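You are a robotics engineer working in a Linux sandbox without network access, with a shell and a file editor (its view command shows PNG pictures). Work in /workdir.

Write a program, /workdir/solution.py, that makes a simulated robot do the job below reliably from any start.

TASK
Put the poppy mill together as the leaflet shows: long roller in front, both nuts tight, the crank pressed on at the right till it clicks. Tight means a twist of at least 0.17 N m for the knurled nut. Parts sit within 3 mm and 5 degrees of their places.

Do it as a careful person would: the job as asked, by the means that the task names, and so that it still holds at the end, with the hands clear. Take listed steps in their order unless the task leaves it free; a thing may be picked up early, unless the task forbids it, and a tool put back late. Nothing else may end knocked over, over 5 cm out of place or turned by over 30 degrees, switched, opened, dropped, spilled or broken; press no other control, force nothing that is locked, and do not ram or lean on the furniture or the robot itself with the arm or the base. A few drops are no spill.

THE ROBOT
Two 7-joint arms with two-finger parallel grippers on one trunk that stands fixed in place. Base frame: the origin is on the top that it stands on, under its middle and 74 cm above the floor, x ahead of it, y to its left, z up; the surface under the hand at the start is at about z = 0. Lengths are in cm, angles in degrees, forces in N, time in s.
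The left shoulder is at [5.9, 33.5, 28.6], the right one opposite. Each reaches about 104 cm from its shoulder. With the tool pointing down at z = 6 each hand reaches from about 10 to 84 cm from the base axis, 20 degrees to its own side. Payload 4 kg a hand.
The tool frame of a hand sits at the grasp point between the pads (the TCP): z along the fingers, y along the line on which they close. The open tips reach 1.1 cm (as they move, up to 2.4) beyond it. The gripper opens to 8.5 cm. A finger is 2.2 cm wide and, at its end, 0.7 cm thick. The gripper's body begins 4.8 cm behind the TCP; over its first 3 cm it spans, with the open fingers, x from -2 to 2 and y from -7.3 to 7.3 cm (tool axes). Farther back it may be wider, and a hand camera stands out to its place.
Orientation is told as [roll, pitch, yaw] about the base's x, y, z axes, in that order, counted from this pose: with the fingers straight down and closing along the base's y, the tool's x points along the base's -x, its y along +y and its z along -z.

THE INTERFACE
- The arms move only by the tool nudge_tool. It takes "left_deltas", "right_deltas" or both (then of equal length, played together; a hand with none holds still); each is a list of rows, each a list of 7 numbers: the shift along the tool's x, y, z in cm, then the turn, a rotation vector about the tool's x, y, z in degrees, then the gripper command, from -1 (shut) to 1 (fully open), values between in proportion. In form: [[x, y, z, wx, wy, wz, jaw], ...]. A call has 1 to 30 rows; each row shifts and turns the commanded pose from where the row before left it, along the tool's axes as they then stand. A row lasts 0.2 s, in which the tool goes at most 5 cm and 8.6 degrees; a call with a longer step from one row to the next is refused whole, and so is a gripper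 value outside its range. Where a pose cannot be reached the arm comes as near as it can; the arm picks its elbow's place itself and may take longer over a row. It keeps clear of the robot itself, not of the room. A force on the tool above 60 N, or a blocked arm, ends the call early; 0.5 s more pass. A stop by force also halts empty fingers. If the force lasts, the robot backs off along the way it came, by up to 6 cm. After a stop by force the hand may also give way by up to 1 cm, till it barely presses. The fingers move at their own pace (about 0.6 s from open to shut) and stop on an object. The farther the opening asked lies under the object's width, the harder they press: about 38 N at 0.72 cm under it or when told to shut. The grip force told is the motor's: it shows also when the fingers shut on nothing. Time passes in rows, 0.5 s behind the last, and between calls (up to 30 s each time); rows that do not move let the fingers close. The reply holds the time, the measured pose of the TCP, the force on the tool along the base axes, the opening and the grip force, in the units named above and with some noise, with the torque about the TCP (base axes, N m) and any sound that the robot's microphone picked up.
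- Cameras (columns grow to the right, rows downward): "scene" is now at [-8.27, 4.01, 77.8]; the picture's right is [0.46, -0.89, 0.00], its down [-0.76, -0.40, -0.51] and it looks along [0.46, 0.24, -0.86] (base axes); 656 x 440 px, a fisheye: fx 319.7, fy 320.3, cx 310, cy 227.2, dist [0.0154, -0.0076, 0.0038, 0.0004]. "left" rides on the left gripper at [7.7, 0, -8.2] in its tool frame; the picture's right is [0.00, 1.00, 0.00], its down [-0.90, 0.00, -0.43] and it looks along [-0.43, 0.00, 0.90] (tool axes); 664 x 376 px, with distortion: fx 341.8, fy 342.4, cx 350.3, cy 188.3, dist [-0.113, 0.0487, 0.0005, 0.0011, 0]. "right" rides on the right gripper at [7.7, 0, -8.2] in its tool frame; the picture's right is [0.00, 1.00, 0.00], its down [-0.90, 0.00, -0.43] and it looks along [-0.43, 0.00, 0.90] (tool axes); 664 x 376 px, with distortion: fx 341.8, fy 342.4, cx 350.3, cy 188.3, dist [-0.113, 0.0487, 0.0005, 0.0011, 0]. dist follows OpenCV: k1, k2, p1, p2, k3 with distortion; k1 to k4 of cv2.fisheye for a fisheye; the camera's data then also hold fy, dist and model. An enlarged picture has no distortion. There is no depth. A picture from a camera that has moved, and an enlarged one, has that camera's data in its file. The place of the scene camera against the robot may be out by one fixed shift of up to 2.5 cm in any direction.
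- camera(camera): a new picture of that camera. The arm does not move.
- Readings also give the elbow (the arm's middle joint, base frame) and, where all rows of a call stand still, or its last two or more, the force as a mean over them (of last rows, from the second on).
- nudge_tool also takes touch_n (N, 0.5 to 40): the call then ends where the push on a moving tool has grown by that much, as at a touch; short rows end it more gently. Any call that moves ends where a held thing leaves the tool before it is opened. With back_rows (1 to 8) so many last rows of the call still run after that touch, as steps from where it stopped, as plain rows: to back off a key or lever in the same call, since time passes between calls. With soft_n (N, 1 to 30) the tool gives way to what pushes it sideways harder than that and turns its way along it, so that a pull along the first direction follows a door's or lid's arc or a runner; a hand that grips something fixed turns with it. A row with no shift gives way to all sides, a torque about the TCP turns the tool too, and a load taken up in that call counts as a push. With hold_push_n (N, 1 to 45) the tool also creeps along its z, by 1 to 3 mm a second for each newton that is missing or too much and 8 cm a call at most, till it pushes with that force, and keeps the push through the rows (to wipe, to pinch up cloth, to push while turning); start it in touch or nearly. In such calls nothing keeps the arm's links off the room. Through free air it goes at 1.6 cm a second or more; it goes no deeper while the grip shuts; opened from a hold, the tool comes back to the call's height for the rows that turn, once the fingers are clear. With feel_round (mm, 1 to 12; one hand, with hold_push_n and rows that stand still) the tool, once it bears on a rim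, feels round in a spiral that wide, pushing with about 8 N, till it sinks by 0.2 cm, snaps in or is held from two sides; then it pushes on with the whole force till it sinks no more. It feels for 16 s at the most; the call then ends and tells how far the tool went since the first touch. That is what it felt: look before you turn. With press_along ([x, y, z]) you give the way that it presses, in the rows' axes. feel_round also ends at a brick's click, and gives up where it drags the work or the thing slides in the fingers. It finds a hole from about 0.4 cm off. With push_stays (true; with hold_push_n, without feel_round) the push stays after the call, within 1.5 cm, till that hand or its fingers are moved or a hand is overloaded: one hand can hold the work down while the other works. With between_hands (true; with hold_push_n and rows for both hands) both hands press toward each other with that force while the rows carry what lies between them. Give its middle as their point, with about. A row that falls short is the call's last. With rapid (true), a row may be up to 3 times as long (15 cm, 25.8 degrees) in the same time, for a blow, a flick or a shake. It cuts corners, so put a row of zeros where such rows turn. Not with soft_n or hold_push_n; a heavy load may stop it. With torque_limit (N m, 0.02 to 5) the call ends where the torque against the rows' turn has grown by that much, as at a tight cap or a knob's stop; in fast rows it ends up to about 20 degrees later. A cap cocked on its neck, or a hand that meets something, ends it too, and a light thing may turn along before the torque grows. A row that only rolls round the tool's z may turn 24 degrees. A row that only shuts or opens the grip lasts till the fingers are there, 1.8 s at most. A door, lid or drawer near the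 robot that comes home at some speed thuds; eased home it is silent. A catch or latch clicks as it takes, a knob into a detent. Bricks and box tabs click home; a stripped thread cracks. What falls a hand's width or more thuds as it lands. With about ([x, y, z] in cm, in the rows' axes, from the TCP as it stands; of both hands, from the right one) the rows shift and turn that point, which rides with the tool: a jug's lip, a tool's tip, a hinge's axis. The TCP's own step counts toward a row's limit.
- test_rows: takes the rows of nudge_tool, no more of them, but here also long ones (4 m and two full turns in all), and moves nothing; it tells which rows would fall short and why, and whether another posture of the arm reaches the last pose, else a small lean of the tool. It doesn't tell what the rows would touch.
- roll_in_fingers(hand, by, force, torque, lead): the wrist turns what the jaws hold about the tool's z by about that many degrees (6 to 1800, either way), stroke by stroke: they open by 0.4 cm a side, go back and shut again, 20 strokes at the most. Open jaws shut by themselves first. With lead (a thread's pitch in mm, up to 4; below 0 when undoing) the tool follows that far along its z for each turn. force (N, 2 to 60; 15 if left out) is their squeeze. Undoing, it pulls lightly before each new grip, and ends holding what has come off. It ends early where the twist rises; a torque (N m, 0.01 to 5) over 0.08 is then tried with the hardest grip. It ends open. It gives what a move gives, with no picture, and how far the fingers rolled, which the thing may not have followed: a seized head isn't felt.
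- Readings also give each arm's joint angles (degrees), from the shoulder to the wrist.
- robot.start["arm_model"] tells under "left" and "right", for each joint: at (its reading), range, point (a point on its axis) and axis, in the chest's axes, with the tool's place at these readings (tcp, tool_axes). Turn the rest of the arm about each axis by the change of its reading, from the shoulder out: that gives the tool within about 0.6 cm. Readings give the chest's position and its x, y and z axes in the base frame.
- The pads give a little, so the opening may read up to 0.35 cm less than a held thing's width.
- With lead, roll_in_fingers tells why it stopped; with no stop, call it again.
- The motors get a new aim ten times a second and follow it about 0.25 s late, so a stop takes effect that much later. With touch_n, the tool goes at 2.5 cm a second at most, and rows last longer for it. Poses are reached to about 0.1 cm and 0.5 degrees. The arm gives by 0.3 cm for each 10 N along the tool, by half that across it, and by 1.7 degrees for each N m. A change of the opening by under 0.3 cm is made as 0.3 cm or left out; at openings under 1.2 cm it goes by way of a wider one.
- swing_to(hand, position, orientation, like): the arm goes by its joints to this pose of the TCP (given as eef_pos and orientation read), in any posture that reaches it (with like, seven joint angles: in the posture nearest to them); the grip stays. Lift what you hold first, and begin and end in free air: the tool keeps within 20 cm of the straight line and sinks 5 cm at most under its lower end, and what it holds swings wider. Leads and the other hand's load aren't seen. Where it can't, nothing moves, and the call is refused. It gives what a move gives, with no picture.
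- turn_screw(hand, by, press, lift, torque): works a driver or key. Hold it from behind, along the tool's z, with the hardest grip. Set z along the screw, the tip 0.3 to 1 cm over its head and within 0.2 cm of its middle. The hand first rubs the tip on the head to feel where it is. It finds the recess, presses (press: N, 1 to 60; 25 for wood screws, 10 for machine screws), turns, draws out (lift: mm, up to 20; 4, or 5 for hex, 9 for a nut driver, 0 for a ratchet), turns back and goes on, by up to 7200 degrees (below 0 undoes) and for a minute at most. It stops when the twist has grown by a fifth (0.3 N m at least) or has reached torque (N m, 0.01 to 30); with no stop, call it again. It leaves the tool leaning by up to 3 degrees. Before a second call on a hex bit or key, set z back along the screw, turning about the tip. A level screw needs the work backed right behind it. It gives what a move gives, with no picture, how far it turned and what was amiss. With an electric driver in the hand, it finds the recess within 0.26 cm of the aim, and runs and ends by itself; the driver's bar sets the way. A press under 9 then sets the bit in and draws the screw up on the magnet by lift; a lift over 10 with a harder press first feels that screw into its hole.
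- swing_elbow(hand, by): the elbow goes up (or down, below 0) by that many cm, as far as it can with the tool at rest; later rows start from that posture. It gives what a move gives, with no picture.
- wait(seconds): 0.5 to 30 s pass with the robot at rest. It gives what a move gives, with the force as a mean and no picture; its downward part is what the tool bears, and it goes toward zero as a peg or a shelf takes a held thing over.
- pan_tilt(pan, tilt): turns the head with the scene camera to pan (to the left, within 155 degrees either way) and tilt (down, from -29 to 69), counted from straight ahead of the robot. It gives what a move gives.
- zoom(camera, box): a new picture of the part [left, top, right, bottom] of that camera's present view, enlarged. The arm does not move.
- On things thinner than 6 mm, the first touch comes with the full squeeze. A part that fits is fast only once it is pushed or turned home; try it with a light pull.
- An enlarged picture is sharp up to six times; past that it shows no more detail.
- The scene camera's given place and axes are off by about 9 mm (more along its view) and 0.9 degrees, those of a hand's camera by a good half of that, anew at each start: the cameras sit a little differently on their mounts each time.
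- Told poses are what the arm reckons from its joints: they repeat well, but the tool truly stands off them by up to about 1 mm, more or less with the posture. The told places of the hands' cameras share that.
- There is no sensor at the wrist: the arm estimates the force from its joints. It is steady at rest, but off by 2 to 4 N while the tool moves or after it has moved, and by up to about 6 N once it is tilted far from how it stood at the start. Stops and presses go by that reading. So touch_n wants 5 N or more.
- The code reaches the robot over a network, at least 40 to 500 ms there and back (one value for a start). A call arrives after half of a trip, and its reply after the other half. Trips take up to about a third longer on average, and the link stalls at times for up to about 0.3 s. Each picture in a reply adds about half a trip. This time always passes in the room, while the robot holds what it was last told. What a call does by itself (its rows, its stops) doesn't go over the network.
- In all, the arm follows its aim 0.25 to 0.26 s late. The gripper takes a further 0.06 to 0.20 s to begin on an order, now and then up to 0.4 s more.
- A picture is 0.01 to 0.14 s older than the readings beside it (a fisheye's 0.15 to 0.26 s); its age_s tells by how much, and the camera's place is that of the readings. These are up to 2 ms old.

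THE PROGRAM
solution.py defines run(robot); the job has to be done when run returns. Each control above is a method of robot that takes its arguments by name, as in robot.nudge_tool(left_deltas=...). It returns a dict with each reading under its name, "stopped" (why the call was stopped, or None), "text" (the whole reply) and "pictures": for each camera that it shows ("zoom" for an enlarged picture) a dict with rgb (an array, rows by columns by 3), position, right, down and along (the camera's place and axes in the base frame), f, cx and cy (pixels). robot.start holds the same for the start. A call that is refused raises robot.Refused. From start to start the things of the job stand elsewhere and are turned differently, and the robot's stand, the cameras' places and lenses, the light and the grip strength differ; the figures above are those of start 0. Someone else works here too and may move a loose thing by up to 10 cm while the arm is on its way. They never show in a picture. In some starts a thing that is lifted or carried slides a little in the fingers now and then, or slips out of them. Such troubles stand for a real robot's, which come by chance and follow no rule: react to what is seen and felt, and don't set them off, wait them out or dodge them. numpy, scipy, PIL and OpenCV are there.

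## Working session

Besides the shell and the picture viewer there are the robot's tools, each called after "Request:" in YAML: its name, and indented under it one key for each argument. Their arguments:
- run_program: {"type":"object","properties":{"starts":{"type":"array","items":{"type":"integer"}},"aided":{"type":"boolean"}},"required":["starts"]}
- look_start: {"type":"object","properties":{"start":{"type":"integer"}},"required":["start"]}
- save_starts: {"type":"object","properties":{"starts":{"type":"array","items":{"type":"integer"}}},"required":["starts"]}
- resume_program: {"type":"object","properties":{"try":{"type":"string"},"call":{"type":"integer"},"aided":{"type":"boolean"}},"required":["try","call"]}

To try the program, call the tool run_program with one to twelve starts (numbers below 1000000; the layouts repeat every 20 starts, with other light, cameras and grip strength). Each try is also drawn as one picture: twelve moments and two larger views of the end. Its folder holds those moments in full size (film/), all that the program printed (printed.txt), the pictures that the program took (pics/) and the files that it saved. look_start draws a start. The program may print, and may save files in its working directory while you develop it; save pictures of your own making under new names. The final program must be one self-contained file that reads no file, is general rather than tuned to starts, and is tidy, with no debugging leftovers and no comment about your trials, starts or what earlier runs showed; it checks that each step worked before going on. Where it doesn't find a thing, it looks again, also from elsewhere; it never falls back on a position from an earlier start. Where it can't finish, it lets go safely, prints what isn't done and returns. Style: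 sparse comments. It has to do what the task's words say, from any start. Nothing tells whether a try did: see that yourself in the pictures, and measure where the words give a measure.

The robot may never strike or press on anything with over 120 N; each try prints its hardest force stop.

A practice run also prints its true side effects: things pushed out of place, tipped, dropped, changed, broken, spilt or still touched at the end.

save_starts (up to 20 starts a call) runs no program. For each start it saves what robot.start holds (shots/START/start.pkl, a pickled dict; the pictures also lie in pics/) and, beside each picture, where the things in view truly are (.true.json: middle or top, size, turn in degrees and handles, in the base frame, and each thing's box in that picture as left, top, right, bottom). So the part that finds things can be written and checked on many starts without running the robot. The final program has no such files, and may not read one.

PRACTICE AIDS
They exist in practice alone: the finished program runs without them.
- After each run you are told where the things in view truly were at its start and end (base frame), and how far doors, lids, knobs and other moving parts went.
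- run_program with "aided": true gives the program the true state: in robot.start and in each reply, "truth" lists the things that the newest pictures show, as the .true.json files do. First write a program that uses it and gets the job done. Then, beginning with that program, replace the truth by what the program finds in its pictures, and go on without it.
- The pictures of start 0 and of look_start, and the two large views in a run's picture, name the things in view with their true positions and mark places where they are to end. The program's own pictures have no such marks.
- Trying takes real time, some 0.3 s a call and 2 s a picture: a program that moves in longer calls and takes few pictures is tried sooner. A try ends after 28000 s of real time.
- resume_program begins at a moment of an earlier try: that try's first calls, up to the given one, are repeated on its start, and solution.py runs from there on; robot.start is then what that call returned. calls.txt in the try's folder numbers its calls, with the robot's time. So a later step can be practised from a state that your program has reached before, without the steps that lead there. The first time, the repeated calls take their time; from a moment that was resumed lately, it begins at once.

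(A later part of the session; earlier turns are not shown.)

```bash
cd /workdir; cat src/e_bench.py
```

```text
# ---------------------------------------------------------------- knowing where things are

GRID = np.stack(np.meshgrid(np.arange(-10, 100, 2.0), np.arange(-74, 75, 2.0), [0.0]), -1).reshape(-1, 3)
TABLE = (0, 0, 1, 0)
FIXTURES = ["body", "leaflet", "rest"]
PLAIN, SURE, HINT = 0.64, 0.48, 0.2
FINE = (0.3, 0.15, 0.07, 0.04)
KNOWN, ROUGHLY, TUMBLED = (0.07, 0.07, 0.04, 0.05, 0.05, 0.15), (1, 1, 1, 0.01, 0.01, 8), (1.5, 1.5, 1.5, 15, 15, 15)


def around(name, T, margin):
    shape = PARTS[name].shape
    return (apply(T, shape.verts)[:, None] + margin * np.r_[np.eye(3), -np.eye(3)]).reshape(-1, 3)


def middle_of(name, T):
    return apply(T, PARTS[name].shape.middle)


def stub_score(looks, T, rollers):
    """How well the views show the long end of an axle on a roller with this pose."""
    barrels = [(PARTS["short roller"].shape, P) for P in rollers]
    return sum(match(view, AXLE_STUB, T, hiders + barrels).score for view, hiders in looks)


class Bench:
    def __init__(self, robot):
        self.robot = robot
        self.arms = [Arm(robot, side) for side in ("left", "right")]
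        self.head = Camera("scene", [1.5] * 3 + [0.7] * 3)
        self.trunk = Shape(POST + [solid for arm in self.arms for solid in column(*arm.shoulder[:2])])
        self.places, self.hints, self.leads, self.fitted, self.walls = {}, {}, {}, [], []
        self.handled, self.trusted, self.lain = set(), set(), collections.defaultdict(list)
        self.random = np.random.default_rng(0)
        self.outline, self.bare, self.seen = np.array([[1, 0, -100.0]]), np.zeros(len(GRID), bool), np.zeros(len(GRID), bool)

    def things(self, *skip):
        return [(PARTS[n].shape, T) for n, T in self.places.items() if n not in skip] + [(self.trunk, np.eye(4))]

    def room(self, arm, *skip):
        others = [solid for other in self.arms if arm and other is not arm for solid in other.solids()]
        return Room(self.things(*skip) + others, [TABLE] + self.walls)

    def hiders(self, arm, *skip):
        held = [(PARTS[arm.held].shape, arm.T @ arm.hold)] if arm.held and arm.held not in skip else []
        between_pads = max(arm.opening - 0.25, 0) if arm.held else arm.opening
        return self.things(*skip) + held + [(hand_shape(round(between_pads, 1), 6), arm.T)]

    def inside(self, points):
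        """How far the points lie inside the table's edge."""
        return -np.max(points[:, :2] @ self.outline[:, :2].T + self.outline[:, 2], axis=1)

    def on_table(self, points):
        x, y, _ = np.abs(apply(inv(self.places.get("leaflet", at(-99))), points)).T
        return (self.inside(points) > 0.5) & ((x > 10) | (y > 21))

    # moving about

    def travel(self, arm, goal):
        legs = route(arm, goal, self.room(arm))
        if legs is None and arm.raise_elbow():
            legs = route(arm, goal, self.room(arm))
        if legs is None:
            arm.failed.append(goal)
            return False
        for leg in legs:
            self.mind_wall(arm, leg)
        return True

    def mind_wall(self, arm, path):
        """Follows a path; near the wall in short stretches, as the elbow may stray and have to be swung back."""
        wall, start = Room([], self.walls), 0
        near = [k + 1 for k, T in enumerate(path[:-1]) if wall.plane_gap(arm.posture(T)[0]) < 16]
        for end in near[::3] + [len(path)]:
            arm.follow(path[start:end])
            start = end
            if wall.plane_gap(arm.elbow) < 6.5:
                arm.raise_elbow()

    def park(self, arm):
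        roll = np.clip(arm.posture(arm.T)[2], 70, 290)
        for bearing in (45, 32, 20, 5, -10):
            T = arm.pose_for([np.radians(arm.outward * bearing), 38, 72, *-Z, roll])
            if not arm.parked and self.inside(T[None, :3, 3])[0] > 8 and self.travel(arm, T):
                arm.straighten()
                arm.parked = True

    def reach(self, arm, goal):
        for other in self.arms:
            if other is not arm:
                self.park(other)
        return self.travel(arm, goal)

    def move(self, arm, goal):
        if not self.reach(arm, goal):
            raise Trouble(f"the {arm.side} arm finds no clear way")

    def rise(self, arm):
        """Lifts a hand out of the head's sight and rolls it away from its stop."""
        tool = arm.T[:3, 2]
        roll = angle_about(tool, np.cross(arm.T[:3, 3] - WRIST * tool - arm.elbow, tool), arm.T[:3, 1])
        path = line(arm.T, arm.pose_for([arm.settings(arm.T)[0], 39, 78, *-Z, 70 if roll > 0 else 290]), 4)
        arm.asked = 8.5
        if arm.can_follow(path):
            arm.follow(path)
            arm.straighten()

    def look_at(self, point, distance, arms, roll=None, unlike=()):
        """Brings a hand's camera to where it sees the point; tells which arm, if any."""
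        options, room = [], self.room(None)
        for arm, lean, yaw in itertools.product(arms, (0, 20, -20, 40, -40), range(0, 360, 15)):
            lens = rot_z(yaw) @ rot_y(lean) @ DOWN @ arm.mount
            lens[:3, 3] = point - distance * lens[:3, 2]
            T = lens @ inv(arm.mount)
            _, _, its_roll, play = arm.posture(T)
            turn = abs(its_roll - roll) / 30 if roll else abs(its_roll - arm.posture(arm.T)[2]) / 150 + self.random.random()
            if play > 5 and all(lens[:3, 2] @ view.T[:3, 2] < 0.8 for view in unlike):
                options.append((abs(lean) / 20 + turn + 10 / play + apart(arm.T, T)[0] / 50, arm, T, lens[:3, 3]))
        tried = 0
        for _, arm, T, eye in sorted(options, key=lambda option: option[0]):
            near = point + 3 * unit(eye - point)
            blocked = any(shape.hides(apply(inv(P), eye), apply(inv(P), [near]))[0]
                          for shape, P in self.things() if np.linalg.norm(apply(P, shape.middle) - point) > 2)
            if not blocked and room.whole_gap(arm, T) > 2.5:
                if self.reach(arm, T):
                    return arm
                tried += 1
                if tried == 4:
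                    break
        return None

    def look_round(self, point, times, *skip):
        looks = []
        for _ in range(times):
            arm = self.look_at(point, 28, self.arms, unlike=[view for view, _ in looks])
            if arm:
                looks.append((arm.picture(), self.hiders(arm, *skip)))
        return looks

    # finding things

    def head_view(self):
        raw = self.robot.camera(camera="scene")["pictures"]["scene"]
        height, width = raw["rgb"].shape[:2]
        zooms = []
        for down, right in itertools.product((-0.3, 0.13), (-0.5, 0.5, 0)):
            middle = np.array([raw["cx"], raw["cy"]]) + raw["f"] * np.array([right * (0.83 + 0.4 * down), down])
            half = raw["f"] * (0.31 + 0.15 * down)
            corners = np.clip([*(middle - half), *(middle + half)], 0, [width, height] * 2)
            zooms.append(self.robot.zoom(camera="scene", box=[int(v) for v in corners])["pictures"]["zoom"])
        return View(mosaic(raw, zooms), self.head)

    def note_table(self, view, others):
        uv = view.project(GRID)
        green = lookup(cv2.erode(view.chance("table"), np.ones((7, 7))), uv[None])[0] > 150
        visible = view.sees(GRID + 0.5 * Z, others)
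        self.bare[visible] = green[visible]
        self.seen |= visible
        if view.camera is self.head and (green & visible).sum() > 50:
            self.outline = ConvexHull(GRID[green & visible, :2]).equations

    def note_wall(self):
        """The wall stands at the table's edge behind the mill."""
        corners = cv2.boxPoints(cv2.minAreaRect(GRID[self.inside(GRID) > -0.1, :2].astype(np.float32)))
        middles = (corners + np.roll(corners, 1, axis=0)) / 2
        normals = unit(middles - corners.mean(0))
        k = np.argmax(normals @ self.places["body"][:2, 0])
        self.walls = [(*-normals[k], 0, normals[k] @ middles[k])]

    def spot(self, view, name, others, spread=ON_TABLE):
        """Looks all over the head's picture for a thing that lies as it usually does."""
        kind = PARTS[name]
        score, T = find(view, kind, kind.lies[:kind.usual], self.on_table, others, spread)
        if score > (HINT if name == "leaflet" else SURE if name in FIXTURES or "roller" in name else PLAIN):
            self.places[name] = T
        elif score > HINT:
            self.hints[name] = middle_of(name, T)
        return name in self.places

    def survey(self):
        self.places = {}
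        for camera in [self.head] + [arm.camera for arm in self.arms]:
            camera.fix.T = np.eye(4)
        for arm in self.arms:
            self.rise(arm)
        for pan, tilt in ((0, 62), (35, 55), (-35, 55), (0, 45)):
            self.robot.pan_tilt(pan=pan, tilt=tilt)
            view, arms = self.head_view(), [solid for arm in self.arms for solid in arm.solids()]
            self.note_table(view, arms)
            if self.spot(view, "body", self.things() + arms, ROUGHLY):
                break
        else:
            raise Trouble("the mill's body is nowhere to be seen")
        self.spot(view, "leaflet", self.things() + arms, ROUGHLY)
        self.note_wall()
        self.align_head(view, arms, self.calibrate_hands())
        self.hunt()
        if "long roller" in self.places and "short roller" in self.places:
            self.tell_rollers_apart()
        return True

    def calibrate_hands(self):
        """Finds the hands' cameras on their mounts from the body and the pads; tells where the body truly is."""
        shape, body = PARTS["body"].shape, None
        for arm in self.arms:
            terms, pad_terms = [], []
            rolls = (60, 120, 200, 280) if arm.posture(arm.T)[2] < 180 else (300, 240, 160, 80)
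            for roll in rolls:
                known = self.places["body"] if body is None else body.T
                if not self.look_at(apply(known, (0, 0, 9)), 27, [arm], roll):
                    continue
                view, hiders = arm.picture(), self.hiders(arm, *self.places)
                if not terms:
                    score, T = find(view, PARTS["body"], [np.eye(4)], lambda p: np.linalg.norm(p - known[:3, 3], axis=1) < 8,
                                    hiders, (1, 1, 1, 1, 1, 8))
                    if score < 0.4:
                        continue
                    guess = Guess(at(*T[:2, 3]) @ rot_z(turn_of(T)[2]), (1, 1, 0.05, 0.01, 0.01, 8))
                    guess.T = T
                pads, sleeves = pad_shapes(arm.opening)
                terms.append((view, shape, guess, False, hiders))
                pad_terms.append((view, pads, Guess(np.eye(4), np.ones(6)), True, [(sleeves, view.tool)]))
                adjust(terms, [guess, arm.camera.fix], (0.5, 0.25, 0.12))
            if len(terms) < 3:
                raise Trouble(f"the {arm.side} hand's camera doesn't get to see the mill")
            adjust(terms + pad_terms, [guess, arm.camera.fix], (0.1, 0.06, 0.04))
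            if min(match(view, shape, guess.T, hiders).score for view, _, _, _, hiders in terms) < 0.45:
                raise Trouble(f"the {arm.side} hand's views of the mill don't agree")
            body = guess
        return at(*body.T[:2, 3]) @ rot_z(turn_of(body.T)[2])

    def align_head(self, view, arms, body):
        """Corrects the head's camera by the body's true place, finds the parts, and corrects it further by them."""
        change = body @ inv(self.places["body"])
        self.head.fix.T = inv(view.told) @ change @ view.T
        self.places = {name: change @ T for name, T in self.places.items()}
        self.note_table(view, arms)
        for name in list(PARTS)[2:]:
            self.spot(view, name, self.things() + arms, ROUGHLY)
        guesses = {name: Guess(T, ON_TABLE) for name, T in self.places.items()}
        for name, guess in guesses.items():
            guess.prior[2, 3] -= min((guess.T[2, 3] - lie[2, 3] for lie in PARTS[name].lies[:PARTS[name].usual]
                                      if np.allclose(lie[2, :3], guess.T[2, :3], atol=0.1)), key=abs)
        terms = [(view, PARTS[n].shape, guess, False, self.things(n) + arms) for n, guess in guesses.items()]
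        adjust(terms, [term[2] for term in terms[1:]] + [self.head.fix], (0.5, 0.3, 0.2, 0.12))
        self.places = {name: guess.T for name, guess in guesses.items()}
        self.seen[:], self.bare[:] = False, False
        self.note_table(view, self.things() + arms)
        self.note_wall()

    def tell_rollers_apart(self):
        """Finds which of the rollers' four ends has the long axle."""
        names = ["long roller", "short roller"]
        poses = [self.places[name] for name in names]
        looks = self.look_round((poses[0] + poses[1])[:3, 3] / 2, 2, *names)
        poses = [settle(looks, PARTS["short roller"].shape, T, ON_TABLE)[3] for T in poses]
        ends = [(k, T @ flip) for k, T in enumerate(poses) for flip in PARTS["short roller"].alike[:2]]
        k, T = max(ends, key=lambda end: stub_score(looks, end[1], poses))
        self.places.update({"long roller": T, "short roller": poses[1 - k]})

    def unseen_views(self):
        """Takes the hands' cameras to where the head's can't see, the likeliest places first."""
        open_to_view = (~self.seen | ~self.bare) & (self.inside(GRID) > 2) & (GRID[:, 0] > 4)
        for shape, T in self.things():
            open_to_view &= cKDTree(apply(T, shape.cloud[shape.cloud[:, 2] < 27])[:, :2]).query(GRID[:, :2])[0] > 1.5
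        worth = open_to_view * np.exp(-np.linalg.norm(GRID - self.places["body"][:3, 3], axis=1) / 25)
        groups = cKDTree(GRID).query_ball_point(GRID, 7)
        for _ in range(16):
            if not worth.any():
                return
            best = np.argmax([worth[group].sum() * (worth[k] > 0) for k, group in enumerate(groups)])
            worth[np.linalg.norm(GRID - GRID[best], axis=1) < 3] = 0
            arm = self.look_at(GRID[best] + Z, 30, self.arms)
            if not arm:
                worth[groups[best]] *= 0.2
                continue
            view = arm.picture()
            worth[view.sees(GRID + Z, self.hiders(arm))] *= 0.05
            self.note_table(view, self.hiders(arm))
            yield arm, view

    def missing(self):
        return [name for name in PARTS if name not in self.places and name not in FIXTURES]

    def lose(self, name, *poses):
        """Forgets a part's place, and keeps the poses near which it may be."""
        known = [self.places.pop(name)] if name in self.places else []
        self.leads[name] = [*poses, *known]

    def lies_of(self, name):
        kind = PARTS[name]
        return kind.lies if name in self.handled or "roller" in name else kind.lies[:kind.usual]

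    def is_known(self, name, T):
        """Whether a like part is known to be in this very place."""
        return any(min(apart(T, P)[0], np.linalg.norm(middle_of(name, T) - middle_of(other, P))) < 1.5
                   for other, P in self.places.items() if PARTS[other].colour == PARTS[name].colour)

    def candidates(self, looks, name, point):
        """Poses that a part near the point may have, fitted to all the views; once handled, also askew or on things."""
        def reach(p):
            return (np.linalg.norm(p[:, :2] - point[:2], axis=1) < 18) & self.on_table(p)

        def fitted(poses, *leeway):
            fits = sorted((settle(looks, kind.shape, T, *leeway) for T in poses), key=lambda fit: -fit[0])
            return [fit for fit in fits if self.on_table(middle_of(name, fit[3])[None])[0] and not self.is_known(name, fit[3])]

        kind, leads = PARTS[name], self.leads.get(name, [])
        lying = fitted([T for (view, hiders), lie in itertools.product(looks, self.lies_of(name))
                        for T in search(view, kind, [lie], reach, hiders, 3)] + leads, ON_TABLE)
        if name not in self.handled or any(score > PLAIN and share > 0.5 for _, score, share, _ in lying):
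            return lying
        things, starts = Room(self.things(), []).tree, leads + [fit[3] for fit in lying[:6]]
        for (view, hiders), height in itertools.product(looks, (0.5 * kind.shape.radius, 5, 9.5, 14, 21)):
            def area(p):
                return reach(p) & (things.query(p + height * Z)[0] < kind.shape.radius + 2)

            found = search(view, kind, [shifted(T, height * Z) for T in kind.slants], area, hiders[-1:], 6, 20)
            starts += [settle([(view, hiders[-1:])], kind.shape, T, TUMBLED, 1.5)[3] for T in found]
        askew = fitted(starts, TUMBLED, 2.5)
        return lying + askew + fitted([fit[3] @ S for fit in askew[:4] for S in (np.eye(4), rot_z(180))], TUMBLED)

    def seek(self, name, point):
        """Looks at a place from several sides for a part, and again if it turns up at the pictures' edge."""
        for _ in range(2):
            looks = self.look_round(point, 3 if name in self.handled else 2)
            fits = self.candidates(looks, name, point) if looks else []
            _, score, share, T = max(fits, key=lambda fit: fit[0], default=(0, 0, 0, None))
            if score < 0.4:
                return False
            before, point = point, middle_of(name, T)
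            if np.linalg.norm(point - before) < 4 or share > 0.8 and score > 0.62:
                break
        if score > SURE and share > 0.25:
            if name == "long roller":
                T = max((T, T @ rot_z(180)), key=lambda P: stub_score(looks, P, [P]))
            self.places[name] = T
            self.trusted.add(name)
        return name in self.places

    def hunt(self):
        """Follows up the hints for the parts that have no place, then searches what is hidden from the head."""
        for name in self.missing():
            if name in self.hints:
                self.seek(name, self.hints.pop(name))
            if name not in self.places and self.leads.get(name):
                point = middle_of(name, self.leads[name][0])
                below = Room(self.things(), []).points
                below = below[(np.linalg.norm(below[:, :2] - point[:2], axis=1) < 2) & (below[:, 2] < point[2]), 2]
                self.seek(name, np.r_[point[:2], np.max(below, initial=0) + 1])
        views = self.unseen_views()
        while self.missing() and (look := next(views, None)):
            hiders = self.hiders(look[0])
            for name in self.missing():
                score, T = find(look[1], PARTS[name], self.lies_of(name), self.on_table, hiders)
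                if score > 0.35:
                    self.seek(name, middle_of(name, T))

    def find_again(self):
        for arm in self.arms:
            self.park(arm)
        view, arms = self.head_view(), [solid for arm in self.arms for solid in arm.solids()]
        for name, T in list(self.places.items()):
            score, share, _ = match(view, PARTS[name].shape, T, self.things(name) + arms)
            if name not in self.fitted + ["body", "leaflet"] and share > 0.6 and score < 0.3:
                self.lose(name)
        if "rest" not in self.places and not self.spot(view, "rest", self.things() + arms) and "rest" in self.leads:
            self.places["rest"] = self.leads["rest"][0]
        for name in self.missing():
            score, T = find(view, PARTS[name], self.lies_of(name), self.on_table, self.things() + arms)
            if score > 0.35:
                self.hints[name] = middle_of(name, T)
        self.seen[:] = False
        self.note_table(view, self.things() + arms)
        self.hunt()

    def inspect(self, arm, name):
        """Makes sure of a part's place from close by."""
        T, shape, hiders = self.places[name], PARTS[name].shape, self.hiders(arm, name)
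        view = arm.picture(around(name, T, 1.5))
        guess = Guess(T, (1, 1, 0.05, 0.3, 0.3, 8))
        adjust([(view, shape, guess, False, hiders)], [guess], (0.5,) + FINE)
        score, share, _ = match(view, shape, guess.T, hiders)
        as_known = name in self.trusted and apart(T, guess.T)[0] < 0.4
        if score < (0.36 if as_known else 0.52) or share < 0.2:
            self.lose(name)
            raise Trouble(f"the {name} isn't where it was")
        self.places[name] = guess.T
```

```bash
cd /workdir; cat src/f_handle.py
```

```text
# ---------------------------------------------------------------- taking and placing

BACK = 8.0
HELD, HELD_SQUARELY = (0.3, 0.06, 0.3, 1, 5, 1), (0.3, 0.003, 0.3, 0.03, 5, 0.03)
PUT, PUT_LEVEL = (0.3, 0.3, 0.3, 3, 3, 3), (0.3, 0.3, 0.01, 0.05, 0.05, 3)
Way = collections.namedtuple("Way", "cost poses")
Plan = collections.namedtuple("Plan", "name cost arm grip width opening poses way")


def strain(arm, T):
    """How awkward tool poses are, and the hand's roll in them. Poses like those that failed count as more so."""
    _, wrist, roll, play = arm.posture(T)
    cost = tilt_of(T) / 20 + 8 / np.maximum(play, 1) + np.linalg.norm(wrist - arm.shoulder, axis=-1) / 60
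    cost += np.maximum(-arm.posture(at(z=10) @ T)[3], 0) / 10
    doubt = sum(np.exp(-np.sum((T - F) ** 2 * [1.4, 1.4, 1.4, 0.01], (-2, -1))) for F in arm.failed)
    return np.where((play > 1) & (tilt_of(T) < 92) & (doubt < 2.5), cost + 2 * doubt, np.inf), roll


def clears_table(tools, widths):
    clear = np.zeros(tools.shape[:-2], bool)
    for width in set(widths):
        rows = tools[..., widths == width, 2, :]
        clear[..., widths == width] = np.min(rows[..., :3] @ hand_shape(round(width, 1)).corners.T, -1) + rows[..., 3] > 0.1
    return clear


def grasp_strain(arm, T, grips):
    """How awkward each grip is on a part with this pose, and the hand's roll in it."""
    tools, (cost, roll) = T @ grips.poses, np.full((2, len(grips.poses)), np.inf)
    k = (tilt_of(tools) < 70) & clears_table(tools, grips.widths)
    cost[k], roll[k] = strain(arm, tools[k])
    cost[k] = np.maximum(cost[k], strain(arm, tools[k] @ at(z=-BACK))[0]) + grips.costs[k]
    return cost, roll


def squeeze_cost(gap):
    return np.inf if gap < 0.1 else 4 * max(0, 0.7 - gap)


def through(poses):
    return poses[:1] + [T for A, B in zip(poses, poses[1:]) for T in line(A, B)]


def measure(view, shape, T, held, hiders, at_first, spread):
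    """Fits a shape closely, with one leeway at first and then another; tells the score and the pose."""
    guess = Guess(T, at_first)
    adjust([(view, shape, guess, held, hiders)], [guess], FINE[:2])
    guess.spread = np.array(spread)
    adjust([(view, shape, guess, held, hiders)], [guess], FINE[2:])
    return match(view, shape, view.tool @ guess.T if held else guess.T, hiders).score, guess.T


def lowered(place, height, short_by=(0,)):
    return [Way(2.5 * gap, [shifted(place, height * Z), shifted(place, gap * Z)]) for gap in short_by]


class Planner(Bench):
    def pick_cost(self, arm, T, width, room, own):
        """What it costs to close in on a grip, and how wide to open for it."""
        lifted = shifted(T, 3 * Z)
        if min(room.arm_gap(arm, T), room.arm_gap(arm, T @ at(z=-BACK))) < 1 or room.hand_gap(lifted, width) < 0.1:
            return np.inf, 0
        best = (np.inf, 0)
        for extra in (2.2, 1.5, 0.9):
            opening = min(width + extra, 8.5)
            cost = (2.2 - extra) / 2
            for back in (0, 1.5, 3, 5, BACK):
                if cost < best[0]:
                    P = T @ at(z=-back)
                    near = 2 * box_gap(apply(inv(P), own), hand_boxes(opening))
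                    cost = max(cost, squeeze_cost(min(room.hand_gap(P, opening), near + 0.05)))
            best = min(best, (cost, opening))
        return best

    def place_cost(self, arm, tools, width, room):
        if min(room.arm_gap(arm, T) for T in tools) < 1 or arm.posture(at(z=10) @ tools[0])[3] < -10:
            return np.inf
        leaving = [(tools[-1] @ at(z=-back), min(width + 0.6, 8.5)) for back in (0, 1.5, 3, 5)]
        gap = FAR
        for T, opening in leaving + [(T, width) for T in through(tools)]:
            if gap >= 0.1:
                gap = min(gap, room.hand_gap(T, opening))
        return squeeze_cost(gap) / 2

    def choose(self, name, ways, upright=False, ignore=(), here=None):
        """The best arm, grip and way for a part. A way is a list of the part's poses that ends at its place."""
        kind, room = PARTS[name], self.room(None, name, *ignore)
        clutter = Room(self.things(name, "body", *self.fitted, *ignore), self.walls)
        ways = [way for way in ways if min(clutter.gap(apply(T, kind.shape.cloud[::2])) for T in through(way.poses)) > 0.4]
        if not ways:
            return None
        holder = next((arm for arm in self.arms if arm.held == name), None)
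        grips, widths = (inv(holder.hold)[None], np.array([holder.opening])) if holder else kind.grips[:2]
        here = holder.T @ holder.hold if holder else self.places[name] if here is None else here
        options = []
        for arm in [holder] if holder else self.arms:
            start, roll = (np.zeros(1), arm.posture(arm.T[None])[2]) if holder else grasp_strain(arm, here, kind.grips)
            usable = np.flatnonzero(np.isfinite(start))
            for w, way in enumerate(ways):
                first, last = ((way.poses[k] @ kind.alike)[:, None] @ grips[usable] for k in (0, -1))
                s, u = np.nonzero((tilt_of(last) < (4 if upright else 92)) & clears_table(last, widths[usable]))
                (finish, end_roll), g = strain(arm, last[s, u]), usable[u]
                total = np.maximum(finish, strain(arm, first[s, u])[0]) + np.abs(end_roll - roll[g]) / 200 + start[g] + way.cost
                options += [(total[k], self.arms.index(arm), w, s[k], g[k]) for k in np.argsort(total)[:1000] if total[k] < np.inf]
        own, picks, puts, best, least = apply(here, kind.shape.cloud), {}, {}, None, np.inf
        for cost, a, w, s, g in sorted(options):
            if cost >= least - 0.2 or len(puts) > 1500:
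                break
            arm, grip, width = self.arms[a], grips[g], widths[g]
            if (a, g) not in picks:
                picks[a, g] = (0, width) if holder else self.pick_cost(arm, here @ grip, width, room, own)
            if cost + picks[a, g][0] >= least:
                continue
            poses = [T @ kind.alike[s] for T in ways[w].poses]
            key = (a, w, (np.round(poses[-1] @ grip, 2) + 0.0).tobytes())
            if key not in puts:
                puts[key] = self.place_cost(arm, [T @ grip for T in poses], width, room)
            if cost + picks[a, g][0] + puts[key] < least:
                least = cost + picks[a, g][0] + puts[key]
                best = Plan(name, least, arm, grip, width, picks[a, g][1], poses, ways[w])
        return best

    def free_spots(self, name, near, shun):
        """Bare places on the table, within easy reach and away from the work and from all that is tall."""
        points = np.vstack([apply(T, shape.cloud) for shape, T in self.things(name)])
        low, tall = points[points[:, 2] < 27], points[points[:, 2] > 9]
        taken = np.vstack([low, apply(self.places["body"], [(-15, 0, 0), (-20, 0, 0), (-7, -13, 0), (4, -13, 0)]), *shun])
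        clear = np.minimum(cKDTree(taken[:, :2]).query(GRID[:, :2])[0], self.inside(GRID) - 2) - PARTS[name].shape.radius
        reach = np.min([np.abs(np.linalg.norm(GRID[:, :2] - arm.shoulder[:2], axis=1) - 43) for arm in self.arms], axis=0)
        cost = np.maximum(8 - clear, 0) + np.maximum(22 - cKDTree(tall[:, :2]).query(GRID[:, :2])[0], 0) / 3 + reach / 3
        cost += (np.linalg.norm(GRID - near, axis=1) + np.linalg.norm(GRID - self.places["body"][:3, 3], axis=1)) / 20
        cost += np.where(clear > 2, 3 * ~self.seen, np.inf)
        spots = []
        while len(spots) < 4 and np.isfinite(cost.min()):
            spots.append(GRID[np.argmin(cost)])
            cost[np.linalg.norm(GRID - spots[-1], axis=1) < 12] = np.inf
        return spots

    def resting_ways(self, name, near, shun=()):
        """Ways to lay a part on the free spots, other than it has lain before: a list for each lie."""
        spots, groups = self.free_spots(name, near, shun), []
        for lie in PARTS[name].on_table:
            yaws = range(0, 360 // PARTS[name].turns, 30) if abs(lie[2, 2]) > 0.99 else range(0, 360, 30)
            rests = [(rank, at(*spot) @ rot_z(yaw) @ lie) for rank, spot in enumerate(spots) for yaw in yaws]
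            groups.append([Way(0.4 * rank, [shifted(T, 3 * Z), T]) for rank, T in rests
                           if all(max(apart(T, P)) > 5 for P in self.lain[name])])
        return groups

    def plan_aside(self, name, near, shun=()):
        return next(filter(None, (self.choose(name, ways) for ways in self.resting_ways(name, near, shun))), None)

    def effort_left(self, name, groups, ways, upright):
        """For each way of laying a part down, what it then takes to bring it home, counting further changes of grip."""
        kind, rests, left = PARTS[name], sum(groups, []), []
        for k, group in enumerate(groups):
            for way in group:
                onward = k < kind.usual and self.choose(name, ways, upright, here=way.poses[-1])
                left.append(onward.cost if onward else 6 if kind.is_tipped(way.poses[-1]) else np.inf)
        holds = np.full((len(rests), 2, kind.grips.family.max() + 1), np.inf)
        for (k, way), (a, arm) in itertools.product(enumerate(rests), enumerate(self.arms)):
            np.minimum.at(holds[k, a], kind.grips.family, grasp_strain(arm, way.poses[-1], kind.grips)[0] + way.cost)
        for _ in range(3):
            left = np.minimum(left, 4 + np.min(holds + np.min(holds.T + left, axis=2).T, axis=(1, 2)))
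        return [Way(way.cost + 2.5 * effort, way.poses) for way, effort in zip(rests, left) if effort < np.inf]

    def plan_regrasp(self, name, ways, upright):
        """A plan that lays a part down where it can be taken in a better way."""
        groups = self.resting_ways(name, middle_of(name, self.places[name]))
        if not any(self.choose(name, group) for group in groups):
            return None
        rests = self.effort_left(name, groups, ways, upright)
        while plan := self.choose(name, rests):
            there, better = plan.way.poses[-1], [way for way in rests if way.cost < plan.way.cost - 9]
            if PARTS[name].is_tipped(there) or self.choose(name, ways, upright, here=there) or self.choose(name, better, here=there):
                return plan
            rests = [way for way in rests if way is not plan.way]
        return None

    def plan_clearing(self, name, ways, upright):
        """A plan that puts aside the loose part that keeps this one from being taken or placed, if any does."""
        loose = [n for n in self.places if n not in FIXTURES + self.fitted + [name]]
        plan = self.choose(name, ways, upright, loose) if loose else None
        if plan is None:
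            return None
        poses = through(plan.poses)
        tools = [T @ plan.grip for T in poses + [self.places[name]]]

        def gap(other):
            room = Room([(PARTS[other].shape, self.places[other])], [])
            return min([room.hand_gap(T, plan.opening) for T in tools] + [room.arm_gap(plan.arm, T) for T in tools]
                       + [room.gap(apply(T, PARTS[name].shape.cloud[::2])) for T in poses])

        shun = [apply(T, [(0, y, -z) for y in (-5, 5) for z in (0, 8, 16)]) for T in tools]
        blockers = [other for other in sorted(loose, key=gap) if gap(other) < 1]
        return next(filter(None, (self.plan_aside(n, middle_of(n, self.places[n]), shun) for n in blockers)), None)


class Handler(Planner):
    def lifts(self, name):
        """The shifts that bring a part clear of where it lies."""
        body = self.places["body"]
        x, y, z = apply(inv(body), self.places[name][:3, 3])
        if name == "scuttle" and -14 < x < 1 and abs(y) < 2 and z < FLOOR + 1:
            return [0.6 * Z, 0.6 * Z - (x + 15) * body[:3, 0]]
        if name == "crank" and np.hypot(x + SLOT_X, z - AXLE_Z) < 1 and -AXLE_END < y < 0:
            return [-3 * body[:3, 1]]
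        cloud, room = apply(self.places[name], PARTS[name].shape.cloud), self.room(None, name)
        roof = cKDTree(self.trunk.cloud[self.trunk.cloud[:, 2] < 12, :2])
        if roof.query(cloud[:, :2])[0].min() < 0.6:
            for length, turn in itertools.product(range(2, 12, 2), range(0, 360, 30)):
                aside = apply(rot_z(turn), (length, 0, 0))
                if roof.query((cloud + aside)[:, :2])[0].min() > 1.5 and room.gap(cloud + aside + 1.5 * Z) > 1:
                    return [0.5 * Z, 0.5 * Z + aside, 3 * Z + aside]
        return [3 * Z]

    def take(self, plan, lift=True):
        """Picks a part up; tells whether it lay as the plan had it."""
        name, arm, expected = plan.name, plan.arm, self.places[plan.name]
        arm.asked = plan.opening
        if not self.reach(arm, expected @ plan.grip @ at(z=-BACK)):
            return False
        self.inspect(arm, name)
        distance, angle = apart(expected, self.places[name])
        if distance > 0.6 or angle > 8:
            return False
        T = self.places[name] @ plan.grip
        lifted = [shifted(T, by) for by in self.lifts(name) if lift]
        if not arm.can_follow(through([arm.T, T] + lifted)):
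            arm.failed.append(T)
            return False
        arm.way_out = [T @ at(z=-BACK)]
        arm.go(T @ at(z=-4.5))
        if arm.feel(T, 10) > 0.25:
            self.lose(name)
            raise Trouble(f"the fingers met something on their way to the {name}")
        arm.set_jaws(SHUT)
        if not max(-0.45, 0.05 - plan.width) < arm.opening - plan.width < 0.35:
            arm.set_jaws(plan.opening)
            self.lose(name)
            raise Trouble(f"the fingers didn't close on the {name}")
        arm.held, arm.hold, arm.way_out = name, inv(plan.grip), lifted[::-1]
        self.lose(name)
        self.handled.add(name)
        self.back_out(arm)
        return True

    def sight(self, arm, also=()):
        """Measures how the part sits in the hand, in a picture that takes in some other points too."""
        name, shape = arm.held, PARTS[arm.held].shape
        view = arm.picture(np.vstack([around(name, arm.T @ arm.hold, 1), *also]))
        hiders, best, pads = self.hiders(arm, name), (0.0, None), at(z=tip_reach(arm.opening) - 0.5)
        for slide, swing, at_first in itertools.product((0, 0.6), (0, 12, -12, 25, -25), (HELD, HELD_SQUARELY)):
            start = pads @ pose((0, 0, slide), (0, swing, 0)) @ inv(pads) @ arm.hold
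            score, hold = measure(view, shape, start, True, hiders, at_first, HELD)
            if score > best[0] + 0.03:
                best = (score, hold)
            if best[0] > 0.75:
                break
        if best[0] < 0.35:
            raise Trouble(f"the {name} doesn't sit in the fingers as it was taken")
        arm.hold = best[1]
        return view

    def locate(self, arm, view, anchor):
        """Where this hand's camera sees a thing whose place is already known well."""
        guess = Guess(self.places[anchor], KNOWN)
        adjust([(view, PARTS[anchor].shape, guess, False, self.hiders(arm, anchor))], [guess], FINE[1:])
        return guess.T

    def let_go(self, arm):
        room, width = self.room(arm), arm.opening
        roomy = (extra for extra in (2, 1.2)
                 if min(room.hand_gap(arm.T @ at(z=-back), min(width + extra, 8.5)) for back in (0, 2, 4)) > 0.25)
        self.places[arm.held], arm.held = arm.T @ arm.hold, None
        arm.set_jaws(min(width + next(roomy, 0.7), 8.5))
        self.withdraw(arm)

    def withdraw(self, arm):
        room, T, arm.way_out = self.room(arm), arm.T, []
        for back in np.arange(1, 17):
            further = arm.T @ at(z=-back)
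            if arm.posture(further)[3] < 0 or back > 3 and room.whole_gap(arm, further) < 0.1:
                break
            T = further
            if back >= 6 and room.whole_gap(arm, T) > 2.3:
                break
        arm.go(T, 1.2)

    def back_out(self, arm):
        while arm.way_out:
            arm.go(arm.way_out.pop(), 0.8)

    def check(self, arm, name, anchor, poses):
        """Measures a part that should have one of these poses; tells its pose against the anchor."""
        shape, hiders = PARTS[name].shape, self.hiders(arm, name)
        view = arm.picture(np.vstack([around(name, T, 3) for T in poses]))
        fits = (measure(view, shape, T, False, hiders, at_first, PUT) for T in poses for at_first in (PUT, PUT_LEVEL))
        score, T = max(fits, key=lambda fit: fit[0])
        if score < 0.35:
            self.lose(name, poses[len(poses) // 2])
            raise Trouble(f"the {name} isn't to be seen where it was put")
        found = inv(self.locate(arm, view, anchor)) @ T
        self.places[name] = self.places[anchor] @ found
        return found

    def lay_down(self, plan):
        name, arm = plan.name, plan.arm
        self.move(arm, plan.poses[0] @ inv(arm.hold))
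        with contextlib.suppress(Trouble):
            self.sight(arm)
        above, down = (T @ inv(arm.hold) for T in plan.poses)
        arm.go(above)
        arm.way_out = [above]
        arm.feel(shifted(down, -0.2 * Z), 6)
        self.let_go(arm)
        self.trusted.add(name)
        self.lain[name].append(plan.way.poses[-1])
        if PARTS[name].is_tipped(plan.way.poses[-1]):
            self.lose(name)
        else:
            self.inspect(arm, name)

    def make_way(self, name, ways, upright):
        """Moves what keeps a part from going its way, or lays the part itself down anew."""
        plan = (self.plan_clearing(name, ways, upright) or self.plan_regrasp(name, ways, upright)
                or self.plan_clearing(name, sum(self.resting_ways(name, middle_of(name, self.places[name])), []), False))
        if plan is None:
            self.lose(name)
            raise Trouble(f"neither hand can get hold of the {name}")
        if self.take(plan):
            self.lay_down(plan)

    def put_away(self, arm):
        """Lays what a hand holds on a free spot, or else sets it down right where it is."""
        name = arm.held
        for _ in range(4):
            plan = self.plan_aside(name, arm.T[:3, 3] * [1, 1, 0])
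            if plan and self.reach(arm, plan.poses[0] @ inv(arm.hold)):
                return self.lay_down(plan)
        arm.feel(shifted(arm.T, -arm.T[2, 3] * Z), 6)
        arm.failed.append(arm.T)
        self.let_go(arm)
        self.lose(name)

    def free_hands(self):
        """Backs both hands out and puts down what they hold."""
        for arm in self.arms:
            if arm.slipped:
                self.lose(arm.held, arm.T @ arm.hold, *self.leads[arm.held])
                arm.held, arm.slipped = None, False
                arm.set_jaws(SHUT)
                self.withdraw(arm)
            self.back_out(arm)
            if arm.held:
                self.put_away(arm)
```

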